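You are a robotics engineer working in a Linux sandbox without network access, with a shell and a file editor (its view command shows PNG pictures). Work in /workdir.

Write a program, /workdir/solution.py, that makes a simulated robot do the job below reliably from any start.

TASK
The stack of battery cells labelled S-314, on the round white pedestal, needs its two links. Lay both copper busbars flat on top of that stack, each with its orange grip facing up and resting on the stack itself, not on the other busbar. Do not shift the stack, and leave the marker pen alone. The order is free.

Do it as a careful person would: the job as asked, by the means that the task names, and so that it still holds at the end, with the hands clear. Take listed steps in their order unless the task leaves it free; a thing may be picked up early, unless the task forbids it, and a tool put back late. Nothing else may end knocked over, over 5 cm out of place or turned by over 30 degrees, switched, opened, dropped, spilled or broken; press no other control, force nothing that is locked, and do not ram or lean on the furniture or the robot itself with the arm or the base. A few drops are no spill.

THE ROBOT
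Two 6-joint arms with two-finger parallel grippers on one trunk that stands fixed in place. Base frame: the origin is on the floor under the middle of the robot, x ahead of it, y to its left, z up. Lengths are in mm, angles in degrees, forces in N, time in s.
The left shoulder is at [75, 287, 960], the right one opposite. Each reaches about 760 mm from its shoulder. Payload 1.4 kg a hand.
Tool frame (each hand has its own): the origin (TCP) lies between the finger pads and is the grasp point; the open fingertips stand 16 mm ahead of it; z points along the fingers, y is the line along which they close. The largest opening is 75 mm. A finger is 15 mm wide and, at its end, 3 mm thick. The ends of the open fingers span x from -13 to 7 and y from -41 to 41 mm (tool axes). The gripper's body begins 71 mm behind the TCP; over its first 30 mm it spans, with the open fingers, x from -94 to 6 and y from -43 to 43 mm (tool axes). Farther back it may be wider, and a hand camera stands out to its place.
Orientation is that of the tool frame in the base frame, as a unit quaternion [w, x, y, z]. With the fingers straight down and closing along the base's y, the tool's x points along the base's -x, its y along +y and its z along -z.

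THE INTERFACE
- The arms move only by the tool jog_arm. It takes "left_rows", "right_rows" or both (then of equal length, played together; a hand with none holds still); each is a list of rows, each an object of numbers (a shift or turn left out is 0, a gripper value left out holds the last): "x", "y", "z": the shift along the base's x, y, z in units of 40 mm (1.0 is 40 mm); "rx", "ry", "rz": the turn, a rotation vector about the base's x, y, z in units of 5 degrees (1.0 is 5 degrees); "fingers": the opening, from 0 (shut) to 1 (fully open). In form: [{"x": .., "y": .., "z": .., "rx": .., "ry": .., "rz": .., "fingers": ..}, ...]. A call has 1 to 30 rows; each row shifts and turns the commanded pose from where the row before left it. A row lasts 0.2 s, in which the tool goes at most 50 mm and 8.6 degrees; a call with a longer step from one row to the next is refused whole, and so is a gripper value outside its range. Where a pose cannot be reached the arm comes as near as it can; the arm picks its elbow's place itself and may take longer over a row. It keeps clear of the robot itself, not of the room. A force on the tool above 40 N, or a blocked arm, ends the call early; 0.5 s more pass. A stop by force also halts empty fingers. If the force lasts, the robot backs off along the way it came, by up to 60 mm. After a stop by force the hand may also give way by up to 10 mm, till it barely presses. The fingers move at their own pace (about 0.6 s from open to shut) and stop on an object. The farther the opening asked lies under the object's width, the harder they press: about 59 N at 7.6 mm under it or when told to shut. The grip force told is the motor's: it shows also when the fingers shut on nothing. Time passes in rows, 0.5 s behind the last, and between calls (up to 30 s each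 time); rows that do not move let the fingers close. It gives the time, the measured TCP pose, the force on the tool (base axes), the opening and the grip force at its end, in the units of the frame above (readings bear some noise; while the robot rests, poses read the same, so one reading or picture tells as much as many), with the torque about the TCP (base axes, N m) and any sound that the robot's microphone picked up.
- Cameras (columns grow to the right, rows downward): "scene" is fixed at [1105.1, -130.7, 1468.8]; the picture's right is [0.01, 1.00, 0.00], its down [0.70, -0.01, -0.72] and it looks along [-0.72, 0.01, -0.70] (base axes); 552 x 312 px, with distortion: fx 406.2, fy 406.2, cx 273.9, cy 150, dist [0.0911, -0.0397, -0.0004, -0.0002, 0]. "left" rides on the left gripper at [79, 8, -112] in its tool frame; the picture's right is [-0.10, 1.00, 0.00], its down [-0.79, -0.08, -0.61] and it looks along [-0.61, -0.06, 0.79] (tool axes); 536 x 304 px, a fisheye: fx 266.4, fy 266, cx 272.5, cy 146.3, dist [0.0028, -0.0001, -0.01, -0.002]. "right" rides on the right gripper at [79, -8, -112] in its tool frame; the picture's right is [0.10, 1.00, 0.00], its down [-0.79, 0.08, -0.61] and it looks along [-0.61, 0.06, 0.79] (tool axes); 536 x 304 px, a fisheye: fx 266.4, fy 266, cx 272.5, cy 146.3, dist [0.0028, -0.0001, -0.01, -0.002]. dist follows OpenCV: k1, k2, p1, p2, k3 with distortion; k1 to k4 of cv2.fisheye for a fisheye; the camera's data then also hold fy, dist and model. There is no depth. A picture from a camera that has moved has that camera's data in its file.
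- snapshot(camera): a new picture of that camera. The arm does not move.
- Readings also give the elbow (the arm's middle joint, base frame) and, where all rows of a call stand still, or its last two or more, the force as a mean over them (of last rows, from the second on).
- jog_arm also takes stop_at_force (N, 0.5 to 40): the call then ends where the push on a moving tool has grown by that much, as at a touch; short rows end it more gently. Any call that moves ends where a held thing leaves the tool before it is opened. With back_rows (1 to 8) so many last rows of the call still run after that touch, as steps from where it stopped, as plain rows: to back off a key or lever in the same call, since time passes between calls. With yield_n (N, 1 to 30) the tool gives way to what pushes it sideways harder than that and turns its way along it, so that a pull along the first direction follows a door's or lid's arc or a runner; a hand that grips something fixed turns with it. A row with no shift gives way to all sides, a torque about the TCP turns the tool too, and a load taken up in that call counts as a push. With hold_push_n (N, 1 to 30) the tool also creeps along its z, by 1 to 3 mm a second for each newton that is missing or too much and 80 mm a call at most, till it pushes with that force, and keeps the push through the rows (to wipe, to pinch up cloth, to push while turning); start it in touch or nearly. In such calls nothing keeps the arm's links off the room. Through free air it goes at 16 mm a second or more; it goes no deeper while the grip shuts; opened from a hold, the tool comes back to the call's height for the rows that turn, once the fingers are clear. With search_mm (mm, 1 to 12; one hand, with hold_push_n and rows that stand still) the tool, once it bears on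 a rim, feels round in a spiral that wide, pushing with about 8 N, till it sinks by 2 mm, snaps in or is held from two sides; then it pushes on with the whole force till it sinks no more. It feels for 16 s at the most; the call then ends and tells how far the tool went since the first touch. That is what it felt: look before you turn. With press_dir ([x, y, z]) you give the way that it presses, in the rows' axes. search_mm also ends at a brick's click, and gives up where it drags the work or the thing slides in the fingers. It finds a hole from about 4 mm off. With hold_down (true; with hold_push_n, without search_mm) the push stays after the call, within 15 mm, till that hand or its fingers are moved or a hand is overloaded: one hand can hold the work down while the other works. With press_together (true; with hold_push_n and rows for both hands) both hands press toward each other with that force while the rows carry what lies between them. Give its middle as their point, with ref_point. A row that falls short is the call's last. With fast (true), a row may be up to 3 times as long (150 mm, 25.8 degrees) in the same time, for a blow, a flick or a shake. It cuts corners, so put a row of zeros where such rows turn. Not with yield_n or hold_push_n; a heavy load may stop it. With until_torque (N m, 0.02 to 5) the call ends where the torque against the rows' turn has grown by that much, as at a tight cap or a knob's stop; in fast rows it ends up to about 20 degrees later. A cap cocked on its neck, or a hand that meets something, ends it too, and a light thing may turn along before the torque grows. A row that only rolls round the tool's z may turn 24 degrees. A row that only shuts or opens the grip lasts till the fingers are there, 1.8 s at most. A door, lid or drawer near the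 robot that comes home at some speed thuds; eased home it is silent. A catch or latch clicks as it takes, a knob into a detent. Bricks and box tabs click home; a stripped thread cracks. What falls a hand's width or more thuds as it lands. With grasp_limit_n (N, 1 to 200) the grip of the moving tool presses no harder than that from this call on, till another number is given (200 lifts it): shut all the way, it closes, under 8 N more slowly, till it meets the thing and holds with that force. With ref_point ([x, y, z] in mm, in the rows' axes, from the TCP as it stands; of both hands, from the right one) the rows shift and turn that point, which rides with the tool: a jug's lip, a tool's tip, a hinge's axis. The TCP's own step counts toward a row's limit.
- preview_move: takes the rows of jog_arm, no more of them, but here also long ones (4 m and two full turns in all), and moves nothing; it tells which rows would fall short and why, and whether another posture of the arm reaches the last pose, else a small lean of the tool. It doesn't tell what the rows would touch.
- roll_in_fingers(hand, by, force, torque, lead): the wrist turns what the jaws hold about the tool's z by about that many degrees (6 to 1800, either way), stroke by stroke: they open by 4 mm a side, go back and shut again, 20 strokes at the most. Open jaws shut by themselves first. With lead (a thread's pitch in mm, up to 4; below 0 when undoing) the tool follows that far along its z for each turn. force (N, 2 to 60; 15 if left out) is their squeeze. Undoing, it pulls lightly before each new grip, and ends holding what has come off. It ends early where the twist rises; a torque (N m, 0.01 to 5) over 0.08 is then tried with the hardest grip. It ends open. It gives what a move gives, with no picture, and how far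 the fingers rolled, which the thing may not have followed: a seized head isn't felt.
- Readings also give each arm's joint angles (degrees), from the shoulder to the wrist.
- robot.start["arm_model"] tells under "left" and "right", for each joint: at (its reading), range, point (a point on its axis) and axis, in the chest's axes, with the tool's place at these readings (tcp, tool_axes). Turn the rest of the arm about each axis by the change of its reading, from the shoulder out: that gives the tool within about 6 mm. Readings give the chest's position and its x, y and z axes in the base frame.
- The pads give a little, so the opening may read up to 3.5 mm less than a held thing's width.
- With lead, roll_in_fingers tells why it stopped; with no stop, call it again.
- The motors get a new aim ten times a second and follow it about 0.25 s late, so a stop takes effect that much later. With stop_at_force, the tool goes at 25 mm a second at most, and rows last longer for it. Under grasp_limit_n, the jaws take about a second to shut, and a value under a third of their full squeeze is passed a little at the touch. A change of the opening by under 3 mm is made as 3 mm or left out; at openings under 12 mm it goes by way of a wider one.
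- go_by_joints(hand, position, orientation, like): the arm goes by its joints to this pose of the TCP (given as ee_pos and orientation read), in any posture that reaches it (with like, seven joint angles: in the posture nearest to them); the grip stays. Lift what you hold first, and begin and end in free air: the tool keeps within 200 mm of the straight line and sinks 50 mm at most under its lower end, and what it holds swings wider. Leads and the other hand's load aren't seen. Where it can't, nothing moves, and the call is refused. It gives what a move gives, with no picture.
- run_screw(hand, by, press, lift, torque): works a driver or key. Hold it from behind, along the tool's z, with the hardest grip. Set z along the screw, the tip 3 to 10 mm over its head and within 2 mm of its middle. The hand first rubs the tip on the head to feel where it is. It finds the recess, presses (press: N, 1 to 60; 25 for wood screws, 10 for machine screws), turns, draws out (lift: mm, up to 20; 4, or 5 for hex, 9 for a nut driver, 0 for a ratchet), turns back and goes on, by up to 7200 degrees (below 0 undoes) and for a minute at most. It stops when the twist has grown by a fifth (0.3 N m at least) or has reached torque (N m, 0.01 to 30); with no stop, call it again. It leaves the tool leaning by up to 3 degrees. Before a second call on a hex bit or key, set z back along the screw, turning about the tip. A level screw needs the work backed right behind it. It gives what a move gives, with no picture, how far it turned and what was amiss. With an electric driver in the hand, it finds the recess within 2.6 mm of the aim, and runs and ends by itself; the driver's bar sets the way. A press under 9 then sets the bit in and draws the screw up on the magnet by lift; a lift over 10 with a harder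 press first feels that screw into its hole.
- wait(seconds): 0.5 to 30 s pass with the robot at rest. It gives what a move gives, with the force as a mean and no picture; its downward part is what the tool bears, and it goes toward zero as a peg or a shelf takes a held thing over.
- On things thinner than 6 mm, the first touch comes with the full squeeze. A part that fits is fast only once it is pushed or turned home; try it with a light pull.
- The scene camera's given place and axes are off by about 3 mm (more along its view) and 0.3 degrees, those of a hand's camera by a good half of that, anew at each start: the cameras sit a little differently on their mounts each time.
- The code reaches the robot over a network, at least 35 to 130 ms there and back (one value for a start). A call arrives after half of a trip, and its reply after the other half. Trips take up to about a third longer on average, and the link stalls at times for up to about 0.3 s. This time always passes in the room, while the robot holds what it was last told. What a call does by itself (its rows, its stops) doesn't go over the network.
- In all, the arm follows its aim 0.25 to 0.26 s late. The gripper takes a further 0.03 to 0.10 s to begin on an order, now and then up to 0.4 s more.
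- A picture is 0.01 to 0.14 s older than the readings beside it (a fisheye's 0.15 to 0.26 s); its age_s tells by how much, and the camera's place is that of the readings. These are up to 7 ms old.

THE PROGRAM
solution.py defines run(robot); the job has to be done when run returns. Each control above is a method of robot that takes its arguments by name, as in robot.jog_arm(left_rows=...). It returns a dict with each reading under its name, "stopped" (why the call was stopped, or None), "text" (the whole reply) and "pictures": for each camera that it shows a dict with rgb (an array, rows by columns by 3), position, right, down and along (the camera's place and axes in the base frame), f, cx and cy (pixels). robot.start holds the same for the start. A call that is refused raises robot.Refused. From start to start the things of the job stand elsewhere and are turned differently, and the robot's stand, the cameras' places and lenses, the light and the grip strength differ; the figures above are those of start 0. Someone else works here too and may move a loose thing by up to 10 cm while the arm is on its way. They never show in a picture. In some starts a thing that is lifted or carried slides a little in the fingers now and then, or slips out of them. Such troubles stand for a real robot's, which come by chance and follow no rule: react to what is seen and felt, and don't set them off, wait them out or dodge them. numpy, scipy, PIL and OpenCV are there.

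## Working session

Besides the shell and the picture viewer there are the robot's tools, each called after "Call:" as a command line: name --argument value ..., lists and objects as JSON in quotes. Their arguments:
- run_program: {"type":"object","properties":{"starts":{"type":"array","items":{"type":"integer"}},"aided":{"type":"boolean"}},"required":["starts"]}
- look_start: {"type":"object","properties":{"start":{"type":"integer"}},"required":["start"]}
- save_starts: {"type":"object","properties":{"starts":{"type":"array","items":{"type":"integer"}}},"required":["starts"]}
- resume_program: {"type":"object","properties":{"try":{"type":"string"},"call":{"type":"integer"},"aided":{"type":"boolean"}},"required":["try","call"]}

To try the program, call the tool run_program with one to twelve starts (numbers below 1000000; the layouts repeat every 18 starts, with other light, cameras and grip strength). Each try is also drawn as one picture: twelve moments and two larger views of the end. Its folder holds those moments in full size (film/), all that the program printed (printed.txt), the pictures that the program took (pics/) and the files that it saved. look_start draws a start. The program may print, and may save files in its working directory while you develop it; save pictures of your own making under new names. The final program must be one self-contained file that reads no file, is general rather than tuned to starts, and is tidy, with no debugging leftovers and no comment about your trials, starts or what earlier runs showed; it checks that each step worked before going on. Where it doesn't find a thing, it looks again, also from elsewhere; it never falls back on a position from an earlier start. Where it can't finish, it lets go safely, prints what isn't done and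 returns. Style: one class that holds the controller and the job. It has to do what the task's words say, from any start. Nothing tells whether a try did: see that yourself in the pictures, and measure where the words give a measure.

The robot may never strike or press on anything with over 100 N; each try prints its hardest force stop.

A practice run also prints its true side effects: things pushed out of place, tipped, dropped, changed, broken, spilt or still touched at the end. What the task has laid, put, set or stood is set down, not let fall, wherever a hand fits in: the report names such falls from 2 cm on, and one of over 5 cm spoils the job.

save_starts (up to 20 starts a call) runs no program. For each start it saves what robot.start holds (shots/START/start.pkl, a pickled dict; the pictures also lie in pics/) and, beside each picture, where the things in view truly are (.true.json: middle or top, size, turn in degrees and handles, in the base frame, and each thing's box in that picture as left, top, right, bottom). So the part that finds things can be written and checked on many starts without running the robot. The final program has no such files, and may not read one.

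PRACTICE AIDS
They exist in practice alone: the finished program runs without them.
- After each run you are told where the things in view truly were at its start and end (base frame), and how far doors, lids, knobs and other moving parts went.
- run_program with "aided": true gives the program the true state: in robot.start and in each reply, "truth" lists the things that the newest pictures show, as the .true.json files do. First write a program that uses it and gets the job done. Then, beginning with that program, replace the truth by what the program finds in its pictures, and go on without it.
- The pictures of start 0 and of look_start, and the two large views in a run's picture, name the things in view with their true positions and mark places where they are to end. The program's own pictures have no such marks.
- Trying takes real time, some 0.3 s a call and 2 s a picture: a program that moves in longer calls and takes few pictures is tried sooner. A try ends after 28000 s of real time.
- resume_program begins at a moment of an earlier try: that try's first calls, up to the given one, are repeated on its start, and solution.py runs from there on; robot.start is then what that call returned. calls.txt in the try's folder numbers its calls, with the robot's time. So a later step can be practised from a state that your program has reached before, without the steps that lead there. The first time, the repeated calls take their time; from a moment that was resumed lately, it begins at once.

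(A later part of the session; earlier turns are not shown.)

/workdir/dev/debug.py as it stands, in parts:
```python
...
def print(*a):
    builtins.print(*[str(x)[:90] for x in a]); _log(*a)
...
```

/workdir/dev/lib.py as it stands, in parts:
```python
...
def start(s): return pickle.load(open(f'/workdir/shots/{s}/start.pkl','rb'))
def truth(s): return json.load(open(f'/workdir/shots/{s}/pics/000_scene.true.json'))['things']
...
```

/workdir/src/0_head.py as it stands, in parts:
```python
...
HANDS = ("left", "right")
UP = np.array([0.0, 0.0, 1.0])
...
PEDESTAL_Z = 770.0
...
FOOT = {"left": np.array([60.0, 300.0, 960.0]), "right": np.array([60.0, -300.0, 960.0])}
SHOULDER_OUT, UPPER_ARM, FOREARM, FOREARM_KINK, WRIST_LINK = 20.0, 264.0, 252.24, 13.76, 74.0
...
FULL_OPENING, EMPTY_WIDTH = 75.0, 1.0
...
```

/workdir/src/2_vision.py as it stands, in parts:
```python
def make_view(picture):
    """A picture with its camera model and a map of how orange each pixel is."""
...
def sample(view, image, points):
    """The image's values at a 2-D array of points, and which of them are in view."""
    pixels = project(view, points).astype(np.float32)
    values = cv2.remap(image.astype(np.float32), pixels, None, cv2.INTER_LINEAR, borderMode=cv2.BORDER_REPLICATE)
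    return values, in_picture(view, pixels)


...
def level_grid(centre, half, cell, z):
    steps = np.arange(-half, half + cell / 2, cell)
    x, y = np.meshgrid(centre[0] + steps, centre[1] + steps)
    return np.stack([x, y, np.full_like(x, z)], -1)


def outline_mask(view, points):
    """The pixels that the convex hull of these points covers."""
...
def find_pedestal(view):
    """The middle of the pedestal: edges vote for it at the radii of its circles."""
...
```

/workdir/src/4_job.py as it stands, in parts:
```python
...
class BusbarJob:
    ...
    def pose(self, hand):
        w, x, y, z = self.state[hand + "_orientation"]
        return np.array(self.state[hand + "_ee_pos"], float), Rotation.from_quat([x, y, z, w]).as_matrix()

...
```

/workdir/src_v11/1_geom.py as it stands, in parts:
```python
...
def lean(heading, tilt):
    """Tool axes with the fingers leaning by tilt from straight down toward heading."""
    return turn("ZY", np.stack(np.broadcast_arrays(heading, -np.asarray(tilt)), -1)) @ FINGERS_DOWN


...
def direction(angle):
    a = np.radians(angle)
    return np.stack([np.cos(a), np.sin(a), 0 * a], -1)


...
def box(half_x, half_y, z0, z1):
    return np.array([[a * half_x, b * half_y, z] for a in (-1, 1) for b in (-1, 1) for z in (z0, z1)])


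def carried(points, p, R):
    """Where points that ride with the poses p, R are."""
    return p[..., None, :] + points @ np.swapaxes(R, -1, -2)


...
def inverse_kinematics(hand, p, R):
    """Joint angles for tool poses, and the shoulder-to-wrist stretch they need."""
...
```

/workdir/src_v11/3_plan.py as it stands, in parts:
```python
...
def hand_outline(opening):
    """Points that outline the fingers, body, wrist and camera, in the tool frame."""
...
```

```bash
cd /workdir && cat src/2_vision.py
```

```text
def make_view(picture):
    """A picture with its camera model and a map of how orange each pixel is."""
    u, _, vt = np.linalg.svd(np.array([picture["right"], picture["down"], picture["along"]], float))
    rgb = np.ascontiguousarray(picture["rgb"])[..., :3]
    light = rgb.astype(np.float32)
    grey = light.mean(2)
    neutral = light[(grey > np.median(grey)) & (light.max(2) < 250)]
    if len(neutral) > 100:
        light /= np.median(neutral / neutral.mean(1, keepdims=True), 0)
    level = np.percentile(grey, 85)
    r, g, b = np.log(light + 0.06 * level).transpose(2, 0, 1)
    fx, fy = picture["f"], picture.get("fy", picture["f"])
    return Record(
        rgb=rgb, grey=grey, level=level, covered=np.zeros(grey.shape, bool),
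        orange=np.minimum(r - b, 3 * np.minimum(r - g, g - b)), blue=b - r,
        position=np.array(picture["position"], float), axes=u @ vt,
        K=np.array([[fx, 0, picture["cx"]], [0, fy, picture["cy"]], [0, 0, 1.0]]),
        dist=np.array(picture.get("dist", np.zeros(5)), float), fisheye=picture.get("model") == "fisheye")


def project(view, points):
    """Pixels of points; those the lens cannot see land far outside the picture."""
    x, y, z = np.moveaxis((points - view.position) @ view.axes.T, -1, 0)
    k, radius = view.dist, np.hypot(x, y) + 1e-9
    angle = np.arctan2(radius, z)
    if view.fisheye:
        s = angle ** 2
        gain = angle * (1 + s * (k[0] + s * (k[1] + s * (k[2] + s * k[3])))) / radius
        u, v = x * gain, y * gain
    else:
        x, y = x / np.maximum(z, 1e-6), y / np.maximum(z, 1e-6)
        s = x * x + y * y
        gain = 1 + s * (k[0] + s * (k[1] + s * k[4]))
        u = x * gain + 2 * k[2] * x * y + k[3] * (s + 2 * x * x)
        v = y * gain + 2 * k[3] * x * y + k[2] * (s + 2 * y * y)
    pixels = np.stack([u * view.K[0, 0] + view.K[0, 2], v * view.K[1, 1] + view.K[1, 2]], -1)
    return np.where((angle < (1.35 if view.fisheye else 0.85))[..., None], pixels, -1e4)


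def in_picture(view, pixels, border=0.0):
    height, width = view.grey.shape
    return np.all((pixels >= border) & (pixels <= np.array([width, height]) - 1 - border), -1)


def rays(view, pixels):
    undistort = cv2.fisheye.undistortPoints if view.fisheye else cv2.undistortPoints
    flat = undistort(np.asarray(pixels, float).reshape(-1, 1, 2), view.K, view.dist).reshape(-1, 2)
    d = np.c_[flat, np.ones(len(flat))] @ view.axes
    return d / np.linalg.norm(d, axis=1, keepdims=True)


def on_plane(view, pixels, z):
    """Where the rays of these pixels meet the level plane z."""
    d = rays(view, pixels)
    return view.position + d * ((z - view.position[2]) / np.minimum(d[:, 2], -1e-3))[:, None]


def turn_view(view, seen, known):
    """Turn a view's axes so that what it shows at the points seen comes to lie at those known."""
    seen, known = ((p - view.position) / np.linalg.norm(p - view.position, axis=1)[:, None] for p in (seen, known))
    view.axes = view.axes @ Rotation.align_vectors(known, seen)[0].as_matrix().T


def sample(view, image, points):
    """The image's values at a 2-D array of points, and which of them are in view."""
    pixels = project(view, points).astype(np.float32)
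    values = cv2.remap(image.astype(np.float32), pixels, None, cv2.INTER_LINEAR, borderMode=cv2.BORDER_REPLICATE)
    return values, in_picture(view, pixels)


def is_hidden(view, point):
    covered, in_view = sample(view, view.covered, point[None, None])
    return covered.item() > 0 or not in_view.item()


def level_grid(centre, half, cell, z):
    steps = np.arange(-half, half + cell / 2, cell)
    x, y = np.meshgrid(centre[0] + steps, centre[1] + steps)
    return np.stack([x, y, np.full_like(x, z)], -1)


def outline_mask(view, points):
    """The pixels that the convex hull of these points covers."""
    mask = np.zeros(view.grey.shape, np.uint8)
    pixels = project(view, points)
    pixels = pixels[pixels[:, 0] > -1e3]
    if len(pixels) > 2:
        cv2.fillConvexPoly(mask, cv2.convexHull(np.round(pixels).astype(np.int32)), 1)
    return mask > 0


def grow(mask, pixels):
    return cv2.dilate(mask.astype(np.uint8), np.ones((2 * pixels + 1,) * 2)) > 0


def minimise(residuals, x, steps, rounds):
    """Damped Gauss-Newton with finite differences; gives the solution and its cost."""
    r, damping = residuals(x), 1e-3
    for _ in range(rounds):
        J = np.stack([residuals(x + d) - r for d in np.diag(steps)], 1)
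        H, g = J.T @ J, J.T @ r
        for _ in range(5):
            move = -np.linalg.solve(H + np.diag(damping * np.diag(H) + 1e-9), g)
            new = residuals(x + move * steps)
            if new @ new < r @ r:
                x, r, damping = x + move * steps, new, damping / 5
                break
            damping *= 8
        else:
            break
        if np.abs(move).max() < 0.2:
            break
    return x, float(r @ r)


def find_pedestal(view):
    """The middle of the pedestal: edges vote for it at the radii of its circles."""
    cell = 4.0
    grid = level_grid((700.0, 0.0), 700.0, cell, PEDESTAL_Z)
    image, seen = sample(view, np.log(view.grey + 10), grid)
    image = cv2.GaussianBlur(image, (0, 0), 1.2)
    gx, gy = cv2.Sobel(image, cv2.CV_32F, 1, 0), cv2.Sobel(image, cv2.CV_32F, 0, 1)
    strength = np.hypot(gx, gy) * cv2.erode(seen.astype(np.uint8), np.ones((7, 7)))
    rows, cols = np.nonzero(strength > 0.12)
    normal = np.c_[gx[rows, cols], gy[rows, cols]] / strength[rows, cols, None]
    score = np.ones_like(image)
    for radius, signs in zip(PEDESTAL_RINGS, ((1,), (-1,), (1, -1))):
        votes = np.zeros_like(image)
        for sign in signs:
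            at = np.round(np.c_[cols, rows] + sign * normal * radius / cell).astype(int)
            at = at[np.all((at >= 0) & (at < len(image)), 1)]
            np.add.at(votes, (at[:, 1], at[:, 0]), 1)
        score *= cv2.GaussianBlur(votes, (0, 0), 2.0) + 0.2
    best = np.unravel_index(np.argmax(score), score.shape)
    return grid[best] if score[best] > 5 else None


def stack_pattern(u, v, soft):
    """Brightness (0 to 1) of the stack's top: terminals, links and vents on black."""
    def patch(cu, cv, half_u, half_v):
        return 0.5 - 0.5 * np.tanh(np.maximum(np.abs(u - cu) - half_u, np.abs(v - cv) - half_v) / soft)
    patches = [(0, cv, 10.5, 6) for cv in (-40.5, -13.5, 13.5, 40.5)]
    patches += [(-55.5, -27, 11, 23), (-55.5, 27, 11, 23)]
    patches += [(55.5, -40.5, 11, 9.5), (55.5, 0, 11, 23), (55.5, 40.5, 11, 9.5)]
    return np.max([patch(*p) for p in patches], 0)


def stack_image(view):
    """Brightness for matching the stack's top, and the pixels that nothing covers.

    A hand camera tells its fingers by their darkness alone, which the stack's top shares.
    """
    uncovered = ~grow(view.orange > 0.3, 1) & (~view.covered | view.fisheye)
    return np.minimum(view.rgb.min(2), 0.8 * view.level).astype(np.float32), uncovered


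def fit_stack(view, p, yaw):
    """Refine the stack's place and turn; the result's score is a correlation."""
    image, uncovered = stack_image(view)
    u, v = np.meshgrid(np.arange(-70, 70.1, 2.0), np.arange(-50, 50.1, 2.0))
    flat = np.stack([u, v, 0 * u], -1)
    origin = np.array([p[0], p[1], STACK_Z])

    def points(x):
        return origin + [x[0], x[1], 0] + flat @ turn("Z", yaw + x[2]).T

    def normalised(a):
        a = a - a.mean()
        return a / (np.linalg.norm(a) + 1e-9)

    x, cost = np.zeros(3), 2.0
    for blur, soft in ((1.5, 4.0), (0.6, 2.0)):
        free, seen = sample(view, uncovered, points(x))
        use = seen & (free > 0.5)
        if use.mean() < 0.3:
            return None
        smooth, wanted = cv2.GaussianBlur(image, (0, 0), blur), normalised(stack_pattern(u, v, soft)[use])
        x, cost = minimise(lambda x: normalised(sample(view, smooth, points(x))[0][use]) - wanted,
                           x, np.full(3, 0.4), 12)
    return Record(p=np.array([p[0] + x[0], p[1] + x[1], STACK_Z]), yaw=wrap(yaw + x[2]), score=1 - cost / 2)


def find_stack(view, centre, radius, last_seen=None):
    """Search a level picture of the top's height for the stack's pattern.

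    Busbars can hide too much of it for the search, so the fit is also begun where the stack was last seen.
    """
    cell, half = 4.0, 22
    grid = level_grid(centre, radius + half * cell, cell, STACK_Z)
    image, uncovered = stack_image(view)
    image, seen = sample(view, cv2.GaussianBlur(image, (0, 0), 0.8), grid)
    seen = (seen & (sample(view, uncovered, grid)[0] > 0.5)).astype(np.float32)
    image = image / view.level * seen
    inner = grid[half:-half, half:-half]
    allowed = np.linalg.norm(inner[..., :2] - centre[:2], axis=-1) <= radius
    offsets = level_grid((0.0, 0.0), half * cell, cell, 0.0)
    found = []
    for yaw in range(0, 360, 6):
        u, v, _ = np.moveaxis(offsets @ turn("Z", yaw), -1, 0)
        inside = ((np.abs(u) < 72) & (np.abs(v) < 52)).astype(np.float32)
        pattern = stack_pattern(u, v, 3.5).astype(np.float32) * inside
        n, a, aa = (cv2.matchTemplate(part, inside, cv2.TM_CCORR) for part in (seen, image, image ** 2))
        b, bb = (cv2.matchTemplate(seen, part, cv2.TM_CCORR) for part in (pattern, pattern ** 2))
        ab = cv2.matchTemplate(image, pattern, cv2.TM_CCORR)
        n = np.maximum(n, 1)
        score = (ab - a * b / n) / np.sqrt(np.maximum((aa - a * a / n) * (bb - b * b / n), 0) + 1)
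        score *= allowed * np.clip(n / inside.sum() / 0.6, 0, 1)
        best = np.unravel_index(np.argmax(score), score.shape)
        found.append((score[best], yaw, inner[best]))
    fits = [fit_stack(view, p, yaw) for _, yaw, p in sorted(found, key=lambda f: -f[0])[:5]]
    if last_seen:
        fits.append(fit_stack(view, last_seen.p, last_seen.yaw))
    return max((f for f in fits if f is not None and f.score > 0.7), key=lambda f: f.score, default=None)


def stack_mask(view, stack):
    return outline_mask(view, stack.p + box(*STACK_HALF, PEDESTAL_Z - STACK_Z, 3) @ turn("Z", stack.yaw).T)


def find_pen(view, pedestal, stack):
    """A box round the marker pen: from its blue cap to where its blue end shows or may be hidden.

    If that can be either way, the box spans both and is flat: the hands shun it, but it bars no grasp.
    """
    hidden = grow(stack_mask(view, stack), 7 if view.fisheye else 3) | view.covered
    blue = cv2.GaussianBlur(view.blue, (0, 0), 0.7) * ~hidden
    count, labels = cv2.connectedComponents((blue > 0.4).astype(np.uint8))
    blobs = [on_plane(view, np.argwhere(labels == i)[:, ::-1], PEDESTAL_Z + PEN_HEIGHT / 2) for i in range(1, count)]
    blobs = [b for b in blobs if np.linalg.norm(b.mean(0) - pedestal) < PEDESTAL_RADIUS - 25
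             and len(b) * (np.linalg.norm(b.mean(0) - view.position) / view.K[0, 0]) ** 2 > PEN_CAP_AREA / 2]
    if not blobs:
        return None
    blob = max(blobs, key=len)
    cap = blob.mean(0)
    along, aside = bearing(np.linalg.svd(blob - cap, full_matrices=False)[2][0]), np.arange(-20, 21, 2)
    yaws = along + np.array([aside, aside + 180])
    ends = (cap + np.arange(90, 121, 2.0)[:, None, None] * direction(yaws.ravel()))
    values, in_view = sample(view, np.where(hidden, 0.2, blue), ends)
    score = np.where(in_view, values, 0.2).max(0).reshape(2, -1) - 0.002 * np.abs(aside)
    if np.ptp(score.max(1)) < 0.06:
        return Record(cap=cap, p=cap, yaw=along, half=(115.0, 20.0), top=PEDESTAL_Z + 1, sure=False)
    yaw, top = yaws.flat[score.argmax()], PEDESTAL_Z + PEN_HEIGHT
    return Record(cap=cap, p=cap + 45 * direction(yaw), yaw=yaw, half=(70.0, 11.0), top=top, sure=True)


PLATE_SHAPE = box(*BAR_HALF, 0, TAB_HEIGHT)
GRIP_SHAPE = np.vstack([box(*GRIP_HALF - (0, 1.2), 0, BAR_HEIGHT - 1.5),
                        box(*GRIP_HALF - (1.2, 0), 0, BAR_HEIGHT - 1.5),
                        box(*GRIP_HALF - 2.5, 0, BAR_HEIGHT)])


def bar_height(roll):
    return 2 * BAR_HALF[1] if roll % 180 else BAR_HEIGHT


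def bar_shapes(roll):
    """The corners of the plate and of the grip, for a busbar that lies rolled by this angle."""
    return [(shape - BAR_HEIGHT / 2 * UP) @ turn("X", roll).T + bar_height(roll) / 2 * UP
            for shape in (PLATE_SHAPE, GRIP_SHAPE)]


def bar_mask(view, bar):
    return np.any([outline_mask(view, bar.p + shape @ bar.R.T) for shape in bar_shapes(bar.roll)], 0)


def fit_bar(view, p, R, roll, slack, hidden, others=(), beside=()):
    """Fit a busbar's outline to the orange pixels, starting from the pose p, R.

    slack tells how far each of three shifts and three turns (base axes) may
    be expected to go; zero holds it.  Pixels in hidden count only if orange,
    those of the other busbars not at all.  The busbars in beside are given in
    this one's frame and move with it; they excuse the orange that they cover.
    """
    slack = np.asarray(slack, float)
    free = slack > 0
    size = view.K[0, 0] / np.linalg.norm(p - view.position)
    plate_shape, grip_shape = bar_shapes(roll)
    region = outline_mask(view, p + box(66, 34, -14, bar_height(roll) + 14) @ R.T)
    for other in others:
        region &= ~grow(bar_mask(view, other), int(np.ceil(2 * size)))
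    core = view.orange[region & (view.orange > 0.6)]
    if len(core) < 60 * size ** 2:
        return None
    strength = np.percentile(core, 70)
    ahead = (p - view.position) / np.linalg.norm(p - view.position)
    side = np.cross(ahead, view.axes[1])
    side /= np.linalg.norm(side)
    facing = np.array([side, np.cross(ahead, side), ahead])
    grip_shows = abs(ahead @ R[:, 0]) < 0.8         # seen from an end, the tab mirrors the grip's colour

    neighbours = [carried(box(*BAR_HALF + 2, -2, bar_height(bar.roll) + 2), bar.p, bar.R) for bar in beside]
    neighbours = [shape for shape in neighbours if np.all((carried(shape, p, R) - view.position) @ ahead > 40)]

    def flatten(vectors):
        c = vectors @ facing.T
        return (c[:, :2] / c[:, 2:] * view.K[0, 0]).astype(np.float32)

    def pose(x):
        full = np.zeros(6)
        full[free] = x
        return p + full[:3], from_rotation_vector(full[3:]) @ R

    def cover(corners, soft):
        hull = cv2.convexHull(flatten(corners - view.position))[:, 0]
        edge = np.roll(hull, -1, 0) - hull
        normal = edge[:, ::-1] * np.float32([1, -1]) / (np.linalg.norm(edge, axis=1, keepdims=True) + 1e-9)
        return 0.5 - 0.5 * np.tanh((normal @ spots.T - (normal * hull).sum(1)[:, None]).max(0) / soft)

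    def differences(x, soft):
        at, axes = pose(x)
        grip = cover(at + grip_shape @ axes.T, soft)
        whole = np.maximum(grip, cover(at + plate_shape @ axes.T, soft))
        weight = counts * np.prod([1 - is_bar * cover(at + shape @ axes.T, soft) for shape in neighbours], 0)
        return np.r_[(whole - is_bar) * weight, (grip - is_grip) * weight * grip_shows]

    x = np.zeros(free.sum())
    for soft in (max(4 * size, 2.0), max(1.5 * size, 1.2), 0.8):
        stride = max(1, int(soft / 1.5), int(size / 1.2))
        rows, cols = (stride * i for i in np.nonzero(region[::stride, ::stride]))
        spots = flatten(rays(view, np.c_[cols, rows]))
        value = view.orange[rows, cols] / strength
        is_bar, is_grip = np.clip((value - 0.08) / 0.2, 0, 1), np.clip((value - 0.5) / 0.3, 0, 1)
        counts = 1.0 - (hidden[rows, cols] & (is_bar < 0.5))
        prior = 2.0 * np.sqrt(size) / stride / slack[free]
        x, cost = minimise(lambda x: np.r_[differences(x, soft), prior * x], x, np.full(len(x), 0.2), 10)
    at, axes = pose(x)
    corners = at + np.vstack([plate_shape, grip_shape]) @ axes.T
    area = cv2.contourArea(cv2.convexHull(flatten(corners - view.position)))
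    seen = (cover(corners, soft) * counts).sum() * stride ** 2 / max(area, 1.0)
    return Record(p=at, R=axes, roll=roll, yaw=float(bearing(axes[:, 0])), seen=seen,
                  misfit=cost / max(is_bar.sum() + is_grip.sum(), 1.0))


def fit_any_roll(fit, likely, rolls):
    """The fit for the likely roll, unless that for another one is clearly better."""
    best = fit(likely)
    if best is None or best.misfit > 0.12:
        for bar in map(fit, (roll for roll in rolls if roll != likely)):
            if bar and (best is None or bar.misfit < best.misfit * (0.6 if best.roll == likely else 1)):
                best = bar
    return best


def margin_on_stack(stack, points):
    """How far inside the edge of the stack's top these points lie."""
    return -box_distance(points, stack.p, stack.yaw, STACK_HALF, np.inf)


def locate_bar(view, p, R, roll, slack, hidden, others=(), beside=()):
    """Fit a busbar that is expected near the pose p, R, also from the orange patches next to it."""
    middle = p + R[:, 2] * bar_height(roll) / 2
    distance = np.linalg.norm(middle - view.position)
    orange = view.orange > 0.8
    for other in others:
        orange &= ~grow(bar_mask(view, other), 1)
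    _, _, stats, centres = cv2.connectedComponentsWithStats(orange.astype(np.uint8))
    centres = centres[1:][stats[1:, cv2.CC_STAT_AREA] > 150 * (view.K[0, 0] / distance) ** 2]
    shifts = []
    if len(centres):
        seen_at = view.position + distance * rays(view, centres) if slack[2] else on_plane(view, centres, middle[2])
        shifts = sorted((s for s in seen_at - middle if np.linalg.norm(s) < 2.5 * slack[0]), key=np.linalg.norm)[:2]
    best = None
    for shift in shifts + [np.zeros(3)]:
        bar = fit_bar(view, p + shift, R, roll, slack, hidden, others, beside)
        if bar and np.linalg.norm(bar.p - p) < 2.5 * slack[0] and bar.misfit < (best.misfit if best else 0.5):
            best = bar
        if best and best.misfit < 0.15:
            break
    return best


def find_bars(view, pedestal, stack, last_seen=()):
    """The busbars on the stack and on the pedestal: orange pixels vote for a pose, which is then fitted.

    Two grips side by side also vote for poses across both, so a poor result is tried anew: within each
    range of turns, and beginning with each busbar as last seen.  From afar, a busbar on its back looks
    like one that lies grip up.
    """
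    probes = np.array([(x, y, 7, 1.0) for x in (-18, -6, 6, 18) for y in (-9, 0, 9)]
                      + [(x, y, 2, 1.0) for x in (-40, -30, 30, 40) for y in (-7, 7)]
                      + [(x, y, 7, -0.5) for x in (-36, -12, 12, 36) for y in (-22, 22)])
    top = outline_mask(view, stack.p + box(*STACK_HALF - 4, 0, 0) @ turn("Z", stack.yaw).T)
    hidden = {STACK_Z: view.covered, PEDESTAL_Z: stack_mask(view, stack) | view.covered}
    orange = np.clip(cv2.GaussianBlur(view.orange, (0, 0), 0.6) / 0.7, 0, 1.3) * ~view.covered

    def vote(image, z, yaws):
        pixels = np.argwhere(image > 0.9)[:, ::-1]
        spots = on_plane(view, pixels, z + 7) if len(pixels) else np.zeros((0, 3))
        spots[:, 2] = z
        spots = spots[np.linalg.norm((spots - pedestal)[:, :2], axis=1) < PEDESTAL_RADIUS]
        spots, best = spots[::len(spots) // 500 + 1], None
        for R in turn("Z", yaws) if len(spots) else ():
            score = sample(view, image, spots[:, None] + probes[:, :3] @ R.T)[0] @ probes[:, 3]
            if score.max() > (best.score if best else 6):
                best = Record(score=score.max(), p=spots[score.argmax()], R=R, roll=0)
        return best

    def fit(bar, others):
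        slack, unseen = (30, 30, 0, 0, 0, 60), hidden[bar.p[2]]
        return fit_any_roll(lambda roll: fit_bar(view, bar.p, bar.R, roll, slack, unseen, others), 0, ROLLS[:3])

    def explain(first_yaws, assumed=None):
        bars, unexplained = [], orange.copy()
        if assumed:
            bars.append(Record(p=assumed.p, R=assumed.R, roll=assumed.roll, misfit=1.0))
            unexplained[grow(bar_mask(view, assumed), 1)] = 0
        for z in (STACK_Z,) * 2 + (PEDESTAL_Z,) * 4:
            part = top if z == STACK_Z else ~top
            seed = len(bars) < 2 and vote(unexplained * part, z, every_yaw if bars else first_yaws)
            if seed:
                bar = fit(seed, bars) or seed
                unexplained[grow(bar_mask(view, bar), 2)] = 0
                if bar is not seed and np.linalg.norm((bar.p - pedestal)[:2]) < PEDESTAL_RADIUS:
                    bars.append(bar)
        for i in (0, 1, 0) if len(bars) == 2 else ():
            bars[i] = fit(bars[i], [bars[1 - i]]) or bars[i]
        return bars

    every_yaw = np.arange(0, 180, 15.0)
    bars = explain(every_yaw)
    if any(bar.misfit > 0.2 for bar in bars):
        others = [explain(yaws) for yaws in np.split(every_yaw, 4)] + [explain(every_yaw, bar) for bar in last_seen]
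        bars = max([bars, *others], key=lambda bars: sum(lack(bar.misfit, 0.5) for bar in bars))
    return [bar for bar in bars if bar.misfit < 0.5]
```

```bash
cd /workdir && cat src/3_plan.py; cat dev/lib.py; cat dev/build.sh; cat dev/sum.py
```

```text
BAR_OUTLINE = np.array([(x, y, 0.0) for x in np.linspace(-1, 1, 7) * BAR_HALF[0] for y in (-BAR_HALF[1], BAR_HALF[1])])


def hand_outline(opening):
    """Points that outline the fingers, body, wrist and camera, in the tool frame."""
    gap = opening / 2
    sections = (((7, -13), gap + 3, 16), ((7, -16), gap + 10, -15), ((7, -20), gap + 24, -50),
                ((6, -44, -94), 45, -71), ((6, -44, -94), 50, -120), ((-9, -79), 35, -190),
                ((50, 91), 22, -100), ((50, 91), 22, -124))
    return np.array([(x, side * y, z) for xs, y, z in sections for x in xs for side in (-1, 0, 1)], float)


def combinations(*options):
    return [grid.ravel() for grid in np.meshgrid(*(np.asarray(o, float) for o in options))]


def same_place(a, b):
    return np.linalg.norm(a.p - b.p) < 7 and abs(wrap(a.yaw - b.yaw, 180)) < 7


def obstacles(world, but=None):
    things = [Record(p=world.stack.p, yaw=world.stack.yaw, half=STACK_HALF, top=TERMINAL_Z),
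              Record(p=world.pedestal + HOUSING.offset, **vars(HOUSING))]
    things += [Record(p=bar.p, yaw=bar.yaw, half=BAR_HALF, top=bar.p[2] + bar_height(bar.roll))
               for bar in world.bars if bar is not but]
    return things + ([world.pen] if world.pen else [])


def clearance(points, things, level=False):
    """The least distance of each set of points from the things; with level, as seen from above."""
    distances = [box_distance(points, t.p, t.yaw, t.half, np.inf if level else t.top).min(-1) for t in things]
    return np.min(distances, 0) if things else np.full(points.shape[:-2], np.inf)


def strain(hand, p, R):
    """What tool poses cost the arm: infinite where it cannot take them."""
    q, stretch = inverse_kinematics(hand, p, R)
    possible = (stretch <= LONGEST_STRETCH) & np.all((q >= JOINT_LOW) & (q <= JOINT_HIGH), -1)
    return np.where(possible, (q[..., 4] ** 2 + q[..., 5] ** 2) / 700, np.inf), stretch


def within_reach(hand, p, R):
    """Lean the hand a few degrees farther forward about its fingertips, till the arm reaches."""
    leant = from_rotation_vector(np.outer(np.arange(7), direction(bearing(R[:, 2]) - 90))) @ R
    places = p + (R - leant) @ FINGERTIP
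    i = np.argmin(np.maximum(inverse_kinematics(hand, places, leant)[1], LONGEST_STRETCH - 3))
    return places[i], leant[i]


def drawn_back(hand, p, R):
    """This pose, or the nearest one toward the shoulder that the arm takes with ease."""
    places = p - np.arange(0, 150, 5.0)[:, None] * direction(bearing(p - FOOT[hand]))
    return places[np.argmin(np.maximum(inverse_kinematics(hand, places, R[None])[1], LONGEST_STRETCH - 15))], R


def grasp_width(by_ends, roll):
    return 2 * GRIP_HALF[0] if by_ends else BAR_HEIGHT if roll % 180 else 2 * GRIP_HALF[1]


def grasp_poses(bar_p, heading, tilt, by_ends):
    """Tool poses with the fingertips on the tabs (by the ends) or beside the busbar."""
    R = lean(heading, tilt)
    return bar_p + by_ends * TAB_HEIGHT * UP - R @ FINGERTIP, R


def pose_cost(hand, p, R, opening, things):
    """What it costs to work in these poses, with regard to the arm's reach and the room round the hand."""
    effort, stretch = strain(hand, p, R)
    points = carried(hand_outline(opening), p, R)
    room = np.array([clearance(points, [thing]) for thing in things])
    crowding = np.where(room > -2, 0.05 * lack(room, 25) + 0.5 * lack(room, 8), np.inf)
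    return effort + 0.025 * lack(470, stretch) + crowding.sum(0)


def viewpoint(p, heading):
    """From where the hand first looks at a busbar that it will work on at p."""
    return p - 50 * direction(heading) + 45 * UP


def approach_cost(hand, poses, R, lookout, opening, things):
    """The cost of the worst of these poses, which the hand comes to from its viewpoint."""
    costs = [pose_cost(hand, p, R, opening, things) for p in (*poses, lookout)]
    return np.max(costs, 0) + strain(hand, lookout, R)[0] / 4


def working_tilts(bar):
    return (20, 32, 45, PEDESTAL_TILT) if bar.p[2] < STACK_Z else (45, LOOKING_TILT) + LAYING_TILTS


def plan_grasp(world, bar, hand, by_ends):
    """The best way for this hand to take the busbar by the ends of its grip, or by its sides.

    An upturned one is taken near one end and well leaning, so that it can be stood on the other end.
    """
    tilts = [tilt for tilt in working_tilts(bar) if tilt >= 45 or bar.roll != 180]
    backs = (0,) if by_ends else {0: (0, 14, 24, 34), 180: (28, 34)}.get(bar.roll, (0, 12))
    flip, skew, tilt, back = combinations((0, 180), (0, -12, 12), tilts, backs)
    heading = bar.yaw + flip + 90 * by_ends + skew
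    p, R = grasp_poses(bar.p - back[:, None] * direction(heading), heading, tilt, by_ends)
    opening = grasp_width(by_ends, bar.roll) + FINGER_ROOM
    cost = approach_cost(hand, [p], R, viewpoint(p, heading), opening, obstacles(world, bar))
    cost += 2.5 * np.abs(skew) + 0.012 * back ** 2 + 0.015 * lack(tilt, 45) + 8 * (tilt > 45) * (bar.p[2] < STACK_Z)
    i = np.argmin(cost)
    return Record(cost=cost[i], bar=bar, hand=hand, by_ends=by_ends, heading=heading[i], tilt=tilt[i], p=p[i], R=R[i],
                  bar_R=turn("Z", bar.yaw + flip[i]), roll=-bar.roll if flip[i] and bar.roll % 180 else bar.roll,
                  kind="ends" if by_ends else "sides", stroke=None)


def best_stroke(world, bar, hand, kind, heading, tilt, stroke, lands, cost):
    """The best of these strokes of the shut fingers, which take the busbar to about where it lands.

    A stroke's points are given as shifts from the pose with the fingertips under the busbar's middle.
    """
    (p, R), things = grasp_poses(bar.p, heading, tilt, False), obstacles(world, bar)
    cost = cost + approach_cost(hand, p + stroke, R, viewpoint(p, heading), 0.0, things) + 0.015 * lack(tilt, 45)
    cost += 0.4 * lack(clearance(carried(BAR_OUTLINE, lands, bar.R), things), 0)
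    cost[np.linalg.norm((lands - world.pedestal)[:, :2], axis=1) > PEDESTAL_RADIUS - 30] = np.inf
    i = np.argmin(cost)
    return Record(cost=cost[i], bar=bar, hand=hand, by_ends=False, heading=heading[i], tilt=tilt[i], p=p[i], R=R[i],
                  bar_R=bar.R, roll=bar.roll, kind=kind, stroke=stroke[:, i])


def plan_push(world, bar, hand, topple):
    """A stroke that topples a busbar from its side, or else swings it to point toward the arm.

    A toppling stroke ends rising, as the fingers' friction would hold the busbar down.
    """
    toward = bearing(bar.p - FOOT[hand])
    along, short, skew, tilt = combinations((0, -15, 15, -30, 30) if topple else (-34, 34), (0, 10, 20, 30),
                                            (0, -20, 20, -40, 40), working_tilts(bar))
    heading, side = toward + skew, np.full(len(along), bar.roll) if topple else wrap(toward - bar.yaw, 180) * along
    way = np.outer(np.sign(side), direction(bar.yaw + 90))
    middle = np.outer(along + 8 * np.cos(np.radians(heading - bar.yaw)), direction(bar.yaw)) + 5 * UP
    end = middle + (32 - short[:, None]) * way
    stroke = np.array([middle - 40 * way, end - 28 * way, end + 22 * topple * UP])
    pulling = np.maximum(-np.sum(way * direction(heading), 1), 0)
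    cost = 70 - 35 * topple + 0.01 * along ** 2 + 0.05 * short ** 2 + 0.5 * pulling * tilt
    lands = bar.p + (20 + 30 * topple - short[:, None]) * way
    return best_stroke(world, bar, hand, "topple" if topple else "swing", heading, tilt, stroke, lands, cost)


def plan_drag(world, bar, hand):
    """A stroke that presses on a busbar's top and draws it toward the arm, out of a tight or far place."""
    along, swerve, skew, tilt = combinations((0, -14, 14), (0, -35, 35, -70, 70), (0, -20, 20), working_tilts(bar))
    heading = bearing(bar.p - FOOT[hand]) + skew
    top, way = np.outer(along, direction(bar.yaw)) + bar_height(bar.roll) * UP, -55 * direction(heading + swerve)
    stroke = np.array([top + 10 * UP, top - 3 * UP, top - 11 * UP, top - 11 * UP + way])
    room = clearance(carried(BAR_OUTLINE, bar.p + way, bar.R), obstacles(world, bar))
    cost = 80 + 0.02 * along ** 2 + 0.002 * swerve ** 2 + 0.01 * lack(room, 45)
    return best_stroke(world, bar, hand, "drag", heading, tilt, stroke, bar.p + way, cost)


def plan_ways(world, bar, hand):
    """This hand's ways to get on with a busbar, as it lies."""
    ways = [plan_grasp(world, bar, hand, by_ends=False)]
    ways.append(plan_push(world, bar, hand, topple=False) if bar.roll else plan_grasp(world, bar, hand, by_ends=True))
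    if bar.roll % 180:
        ways.append(plan_push(world, bar, hand, topple=True))
    if bar.p[2] < STACK_Z:
        ways.append(plan_drag(world, bar, hand))
    return ways


def nominal_hold(hand):
    """A busbar in the fingers as a grasp by the ends leaves it: its y points ahead."""
    p, R = grasp_poses(np.zeros(3), 90.0, 45.0, True)
    return Record(hand=hand, by_ends=True, roll=0, p=-p @ R, R=R.T)


def settling(bar_R):
    """How a busbar that stands on an edge shifts when it is let go: its plate sinks about straight down."""
    return TAB_HEIGHT * bar_R[..., 2] * (1, 1, 0) - (np.abs(bar_R[..., 2, :2]) @ BAR_HALF)[..., None] * UP


def release_poses(hold, place, yaw, tilt):
    """Tool poses that set the held busbar down; it stands on an edge unless tilt is that of the grasp."""
    tipped = tilt - tilt_of(hold.R)
    angles = (yaw, tipped, 0) if hold.by_ends else (yaw, -TOPPLE * np.sin(np.radians(hold.roll)), -tipped)
    bar_R = turn("ZXY", np.stack(np.broadcast_arrays(*angles), -1))
    R = bar_R @ hold.R.T
    return place - settling(bar_R) - R @ hold.p, R


def seating(stack, place, yaw):
    """How well busbars lie at these places: the leeway of each way to lie flat, and inside the top's edge.

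    The ways are between the rows of terminals, along one row, and with just one end up on a row.
    """
    u = np.abs((place - stack.p) @ direction(stack.yaw))
    along, across = np.abs(direction(yaw - stack.yaw)[..., :2] * BAR_HALF).T
    inner, outer = TERMINAL_ROW
    ways = (inner - u - along - across, np.minimum(u - inner, outer - u),
            np.min([u + along - across - inner, u - along - across + inner, inner - u - 10], 0))
    return np.array(ways), margin_on_stack(stack, carried(BAR_OUTLINE, place, turn("Z", yaw))).min(-1)


def is_laid(world, bar):
    """Whether this busbar lies flat on the stack's top, and off the other one."""
    if bar.p[2] != STACK_Z or bar.roll or bar.misfit > 0.35:
        return False
    sight_line = bar.p - world.view.position
    places = bar.p + np.outer(np.array([CELL_Z, TERMINAL_Z, STACK_Z]) - STACK_Z, sight_line / sight_line[2])
    ways, margin = seating(world.stack, places, np.full(3, bar.yaw))
    others = [t for t in obstacles(world, bar)[2:] if t.top > TERMINAL_Z]
    return (np.any((ways.diagonal() > -3) & (margin > -10))
            and clearance(carried(BAR_OUTLINE, bar.p, bar.R), others, level=True) > -1)


def bearing_height(stack, place, yaw):
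    """The height at which the near edge of a busbar meets the stack's top."""
    edge = place + BAR_OUTLINE[::2] @ turn("Z", yaw).T
    u = np.abs((edge - stack.p) @ direction(stack.yaw))
    return TERMINAL_Z if np.any((u > TERMINAL_ROW[0]) & (u < TERMINAL_ROW[1])) else CELL_Z


def plan_slot(world, hold, offset):
    """Where on the stack the held busbar goes; a first one leaves room for the second on its near side.

    offset is by how much the arm's readings differ there from what the scene camera shows.
    """
    stack, laid = world.stack, [t for t in obstacles(world)[2:] if t.top > TERMINAL_Z]
    across, pitch = bearing(stack.p - FOOT[hold.hand]) - 90, 2.5
    grid = np.meshgrid(across + wrap(stack.yaw - across, 5) + np.arange(-45, 46, 5), np.arange(-65, 50, pitch),
                       np.arange(-36, 37, 4), indexing="ij")
    yaw, ahead, aside = (values.ravel() for values in grid)
    place = stack.p + ahead[:, None] * direction(yaw + 90) + aside[:, None] * direction(yaw)
    ways, margin = seating(stack, place, yaw)
    gap = clearance(carried(BAR_OUTLINE, place, turn("Z", yaw)), laid, level=True)
    footing = (0.4 * lack(ways, 8) + [[0], [1], [6]]).min(0) + 0.06 * lack(margin, 14) + 0.15 * lack(gap, 16)
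    footing += 0.001 * (ahead ** 2 + aside ** 2)
    usable = np.flatnonzero((margin > -10) & (gap > 3) & (footing < footing.min() + 60))
    cost, tilts = np.full(len(yaw), np.inf), np.zeros(len(yaw))
    for tilt in LAYING_TILTS if len(usable) else ():
        readings = release_poses(hold, place[usable] + offset.p, yaw[usable] + offset.yaw, tilt)
        effort, stretch = strain(hold.hand, *readings)
        points = carried(hand_outline(60.0), *release_poses(hold, place[usable], yaw[usable], tilt))
        total = footing[usable] + effort + 0.015 * lack(485, stretch) + 0.02 * lack(24, abs(tilt - tilt_of(hold.R)))
        camera_room = clearance(points[:, -12:], obstacles(world)[:1])
        total += 0.1 * lack(camera_room, 32) + 0.2 * lack(clearance(points, laid), 8)
        better = total < cost[usable]
        cost[usable[better]], tilts[usable[better]] = total[better], tilt
    if not laid:
        cost = cost.reshape(grid[0].shape)
        line_best, second = cost.min(2), np.full(cost.shape[:2], 200.0)
        for lines in range(13, 36):
            squeeze = 0.15 * lack(lines * pitch - 2 * BAR_HALF[1], 16)
            second[:, lines:] = np.minimum(second[:, lines:], line_best[:, :-lines] + squeeze)
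        cost = (cost + second[..., None]).ravel()
    i = np.argmin(cost)
    height = bearing_height(stack, place[i], yaw[i])
    return Record(cost=cost[i], p=np.r_[place[i, :2], height], yaw=yaw[i], tilt=tilts[i])


def plan_spot(world, hold, layer, near):
    """A free place in view on the pedestal from which the laying hand can take the held busbar by its ends.

    One that is not grip up is tipped, so that it falls over: toward the hand from its end, or else sideways.
    """
    steps = np.arange(-300, 301, 20)
    x, y, yaw = combinations(steps, steps, np.arange(0, 360, 12))
    place = world.pedestal + np.c_[x, y, 0 * x]
    if hold.roll == 180:
        tilt, fall = tilt_of(hold.R) - OVERTURN, 30 * direction(yaw)
    else:
        tilt = min(tilt_of(hold.R), PEDESTAL_TILT - 9 * bool(hold.roll))
        fall = 20 * abs(np.sign(hold.roll)) * direction(yaw + hold.roll)
    cost = strain(hold.hand, *release_poses(hold, place, yaw, tilt))[0]
    cost += 0.01 * lack(PEDESTAL_RADIUS - np.hypot(x, y), 110)
    keep = np.isfinite(cost) & (np.hypot(x, y) < PEDESTAL_RADIUS - 60)
    if not keep.any():
        return Record(cost=np.inf)
    place, lies, yaw, things = place[keep], (place + fall)[keep], yaw[keep], obstacles(world)
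    cost = cost[keep] / 2
    cost += pose_cost(hold.hand, *release_poses(hold, place, yaw, tilt), hold.width + FINGER_ROOM, things)
    retaking = [pose_cost(layer, *grasp_poses(lies, yaw + side, 45.0, True), FULL_OPENING, things)
                for side in (-90, 90)]
    cost += np.minimum(np.min(retaking, 0), 100)
    for old in world.failures:
        cost += 10 * (np.linalg.norm(lies - old.bar.p, axis=1) < 60) * (np.abs(wrap(yaw - old.bar.yaw, 180)) < 20)
    room = clearance(carried(BAR_OUTLINE, lies, turn("Z", yaw)), things, level=True)
    cost += np.where(room > 15, 0.02 * lack(room, 65), np.inf)
    cost += 0.01 * lack(PEDESTAL_RADIUS - np.linalg.norm(lies - world.pedestal, axis=1), 90)
    around = carried(BAR_OUTLINE * (1.4, 2.6, 1), lies, turn("Z", yaw))
    behind_stack, in_view = sample(world.view, stack_mask(world.view, world.stack), around)
    cost += 40 * np.maximum(behind_stack, ~in_view).mean(1)
    cost += 0.02 * np.linalg.norm(place - near, axis=1) + 0.02 * np.linalg.norm(place - world.stack.p, axis=1)
    i = np.argmin(cost)
    return Record(cost=cost[i], p=place[i], yaw=yaw[i], tilt=tilt)


def route(hand, start, goal, outline, things, headroom, lowest):
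    """Poses from start to goal, as low as clears the things on the way.

    Seen from above the way is straight, unless the hand turns so far that the joints have to lead.
    """
    (p0, R0), (p1, R1) = start, goal
    spin = rotation_vector(R1 @ R0.T)
    count = int(max(np.linalg.norm((p1 - p0)[:2]) / 20, np.linalg.norm(spin) / 5)) + 2
    part = np.linspace(0, 1, count)[:, None]
    p, R = p0 + part * (p1 - p0), from_rotation_vector(part * spin) @ R0
    if np.linalg.norm(spin) > 100:
        q0, q1 = (inverse_kinematics(hand, *pose)[0] for pose in (start, goal))
        p, R = map(np.array, zip(*(forward_kinematics(hand, q) for q in q0 + part * (q1 - q0))))
    points = carried(outline, 0 * p, R)
    ground = np.full(points.shape[:-1], PEDESTAL_Z)
    for t in things:
        near = box_distance(points + p[:, None], t.p, t.yaw, t.half, np.inf) < 22
        ground[near] = np.maximum(ground[near], t.top)
    height = np.maximum((ground + headroom - points[..., 2]).max(1), lowest)
    height[[0, -1]] = np.maximum(height, p[:, 2])[[0, -1]]
    apart = np.abs(np.arange(count)[:, None] - np.arange(count))
    p[:, 2] = (height - 22 * np.maximum(apart - 1, 0)).max(1)
    return list(zip(p, R))
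import sys,pickle,json,time,os
for n in ('0_head','1_geom','2_vision','3_plan','4_job'):
    if os.path.exists(f'/workdir/src/{n}.py'): exec(compile(open(f'/workdir/src/{n}.py').read(),n,'exec'))
np.set_printoptions(precision=1,suppress=True,linewidth=200)
def start(s): return pickle.load(open(f'/workdir/shots/{s}/start.pkl','rb'))
def truth(s): return json.load(open(f'/workdir/shots/{s}/pics/000_scene.true.json'))['things']
def picture(path):
    d=json.load(open(path[:-4]+'.json'));d['rgb']=cv2.imread(path)[...,::-1];return d
#!/bin/bash
cd /workdir; cat src/0_head.py src/1_geom.py src/2_vision.py src/3_plan.py src/4_job.py > solution.py
[ "$1" = debug ] && cat dev/debug.py >> solution.py
python3 -c "import ast;ast.parse(open('solution.py').read())" && wc -l solution.py
import sys,glob,re
for d in sorted(glob.glob(f'/workdir/runs/{sys.argv[1]}'+('' if '_' in sys.argv[1] else '_*')),key=lambda d:int(d.split('start')[1])):
    L=open((glob.glob(d+'/**/log.txt',recursive=True)+[d+'/printed.txt'])[0]).read().splitlines()
    print('==',d.split('/')[-1],'lines',len(L))
    for l in L:
        if len(sys.argv)>2 and re.search(sys.argv[2],l) or l.startswith(('Setback','Both','Not','Trace','  File')) or 'Error' in l: print('  ',l[:210])
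```

```bash
cd /workdir && cp -r src src_v12 && ls shots | wc -l && ls runs/061_start216 && cat runs/061_start216/printed.txt | head -60 && cat > dev/t30.py <<'E'
exec(open('/workdir/dev/lib.py').read())
import glob
rows=[]
for s in sorted(int(x) for x in os.listdir('/workdir/shots') if x.isdigit()):
    try: st=start(s)
    except Exception as e: continue
    pic=st['pictures']['scene']
    T=truth(s)
    rows.append((s,*pic['position']))
rows=np.array(rows)
print(len(rows))
for r in rows[np.argsort(rows[:,1])]: print(r.round().astype(int), int(r[0])%18)
E
python3 dev/t30.py | head -70; cat shots/0/pics/000_scene.true.json | head -80
```

```text
196
calls.txt
film
film.png
pics
printed.txt
solution.py
Setback: the busbar is not where it was seen.
Setback: the busbar lies another way up than it seemed from afar.
Setback: something has been moved.
Setback: something has been moved.
Setback: something has been moved.
Setback: something has been moved.
Both busbars lie on the stack.
196
[  62  -49 -718 1905] 8
[5020  -29 -650 1946] 16
[  99   67  602 1774] 9
[5078   95 -568 1596] 2
[5058  124 -559 1640] 0
[  83  140  659 1742] 11
[  77  145  559 1352] 5
[  96  197  567 1327] 6
[5066  221 -501 1498] 8
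[ 113  319  729 1560] 5
[5050  397 -700 1419] 10
[  23  408  840 1420] 5
[5015  471 -505 1591] 11
[5000  535  457 1505] 14
[  26  610  566 1434] 8
[5030  643  618 1375] 8
[  61  656 -430 1553] 7
[5056  660 -456 1520] 16
[  48  682  581 1523] 12
[5060  726 -726 1426] 2
[  70  742  391 1638] 16
[5069  746  361 1544] 11
[5055  751 -446 1564] 15
[5079  752  381 1590] 3
[ 104  758 -477 1544] 14
[  89  764 -486 1480] 17
[5028  769 -411 1509] 6
[5027  774 -420 1590] 5
[5032  786 -460 1575] 10
[  66  788 -540 1648] 12
[5072  811 -431 1542] 14
[5012  812  441 1498] 8
[5026  827 -442 1610] 4
[  92  834 -668 1412] 2
[  38  836 -398 1623] 2
[  27  841 -629 1341] 9
[  80  852  331 1560] 8
[  54  856  528 1381] 0
[  74  859  321 1542] 2
[  75  865  343 1564] 3
[5049  877  446 1419] 9
[  91  879  271 1551] 1
[   1  885  672 1924] 1
[5016  886  288 1661] 12
[5023  892  403 1460] 1
[  17  895 -277 1531] 17
[  33  907 -263 1554] 15
[ 110  908  435 1370] 2
[  51  910  154 1548] 15
[   6  911  -97 1560] 6
[5018  916 -438 1463] 14
[5054  923 -177 1576] 14
[5036  924 -280 1540] 14
[  20  925  210 1515] 2
[5025  927  208 1607] 3
[5076  930  516 1858] 0
[  37  930   -2 1655] 1
[  46  939  381 1405] 10
[5019  939  390 1342] 15
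[5035  942 -219 1578] 13
[ 108  957  157 1579] 0
[  35  958  117 1500] 17
[5001  958 -146 1533] 15
[  68  958  355 1380] 14
[5042  960  206 1484] 2
[  56  961  414 1342] 2
[5038  963 -497 1452] 16
[5037  963  -45 1532] 15
[  69  966 -375 1445] 15
{"time_s": 0.0, "things": [{"name": "copper busbar", "centre": [622.0, -148.0, 777.0], "size": [90.0, 25.0, 14.0], "yaw": 113.0, "tilt": 0, "foot_top_z": [770.0, 784.0], "box": [239, 217, 284, 241]}, {"name": "cell stack", "centre": [767.0, -100.0, 818.0], "size": [150.0, 120.0, 96.0], "yaw": 161.0, "tilt": 0, "foot_top_z": [770.0, 866.0], "box": [237, 227, 335, 313]}, {"name": "copper busbar", "centre": [506.0, 136.0, 777.0], "size": [90.0, 25.0, 14.0], "yaw": 58.0, "tilt": 0, "foot_top_z": [770.0, 784.0], "box": [369, 174, 411, 196]}]}
```

```bash
cd /workdir && cat > dev/t31.py <<'E'
exec(open('/workdir/dev/lib.py').read())
def arm_mask(view,hand,p,R):
    q=inverse_kinematics(hand,p,R)[0]
    pitch = 180 - q[1] - q[2] - q[3]
    a = np.radians([q[1], q[1] + q[2] - FOREARM_KINK, 180 - pitch])
    links = np.array([UPPER_ARM, FOREARM, WRIST_LINK])
    out=np.r_[0,np.cumsum(links*np.sin(a))]+SHOULDER_OUT; up=np.r_[0,np.cumsum(links*np.cos(a))]
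    J=FOOT[hand]+out[:,None]*direction(q[0])+up[:,None]*UP
    cube=box(35,35,-35,35)
    m=outline_mask(view,carried(hand_outline(FULL_OPENING),p,R))
    for i in range(3): m|=outline_mask(view,np.vstack([J[i]+cube,J[i+1]+cube]))
    return m
def hidden(view,ped,hand,p,R):
    g=level_grid(ped,330,15,PEDESTAL_Z); ins=np.linalg.norm(g-ped,axis=-1)<330
    v,seen=sample(view,arm_mask(view,hand,p,R),g)
    return (v*seen)[ins].mean()
if __name__=='__main__':
  res=[]
  for s in sorted(int(x) for x in os.listdir('/workdir/shots') if x.isdigit()):
    st=start(s); view=make_view(st['pictures']['scene']); ped=find_pedestal(view)
    if ped is None: print(s,'no pedestal'); continue
    h=[hidden(view,ped,hand,FOOT[hand]+(215.,0,70.),lean(0.,15.)) for hand in HANDS]
    res.append((s,ped,view.position))
    if max(h)>0.002: print(s,view.position.round(),ped,np.round(h,3))
  pickle.dump(res,open('/workdir/dev/cams.pkl','wb'))
E
python3 dev/t31.py
```

```text
62 [ -49. -718. 1905.] [744.  28. 770.] [0.  0.1]
77 [ 145.  559. 1352.] [756.  96. 770.] [0.2 0. ]
83 [ 140.  659. 1742.] [748.  36. 770.] [0. 0.]
96 [ 197.  567. 1327.] [744.  32. 770.] [0.2 0. ]
99 [  67.  602. 1774.] [788.  64. 770.] [0.1 0. ]
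5020 [ -29. -650. 1946.] [752.  32. 770.] [0.  0.1]
5058 [ 124. -559. 1640.] [736.  36. 770.] [0.  0.1]
5066 [ 221. -501. 1498.] [744.  48. 770.] [0.  0.1]
5078 [  95. -568. 1596.] [780.   0. 770.] [0.  0.2]
```

Call:
save_starts --starts '[216]'

```text
shots/216: start.pkl, pics/000_scene.true.json, pics/000_right.true.json, pics/000_left.true.json
```

```bash
cd /workdir && cat > dev/t32.py <<'E'
exec(open('/workdir/dev/t31.py').read().split("if __name__")[0])
ims=[]
for s in (62,77,83,96,99,5020,5066,5078,216):
    st=start(s); view=make_view(st['pictures']['scene']); im=view.rgb.copy()
    for hand in HANDS:
        w,x,y,z=st[hand+'_orientation']; p=np.array(st[hand+'_ee_pos']); R=Rotation.from_quat([x,y,z,w]).as_matrix()
        for (pp,RR,col) in ((p,R,(0,255,0)),(FOOT[hand]+(215.,0,70.),lean(0.,15.),(255,0,0))):
            m=arm_mask(view,hand,pp,RR).astype(np.uint8)
            cs,_=cv2.findContours(m,cv2.RETR_LIST,cv2.CHAIN_APPROX_NONE); cv2.drawContours(im,cs,-1,col,1)
    cv2.putText(im,str(s),(5,20),0,0.7,(255,255,0),2)
    ims.append(cv2.resize(im,(552,312)))
M=np.vstack([np.hstack(ims[i:i+3]) for i in (0,3,6)])
cv2.imwrite('/workdir/dev/behind.png',M[...,::-1])
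E
python3 dev/t32.py
```

```text
(no output)
```

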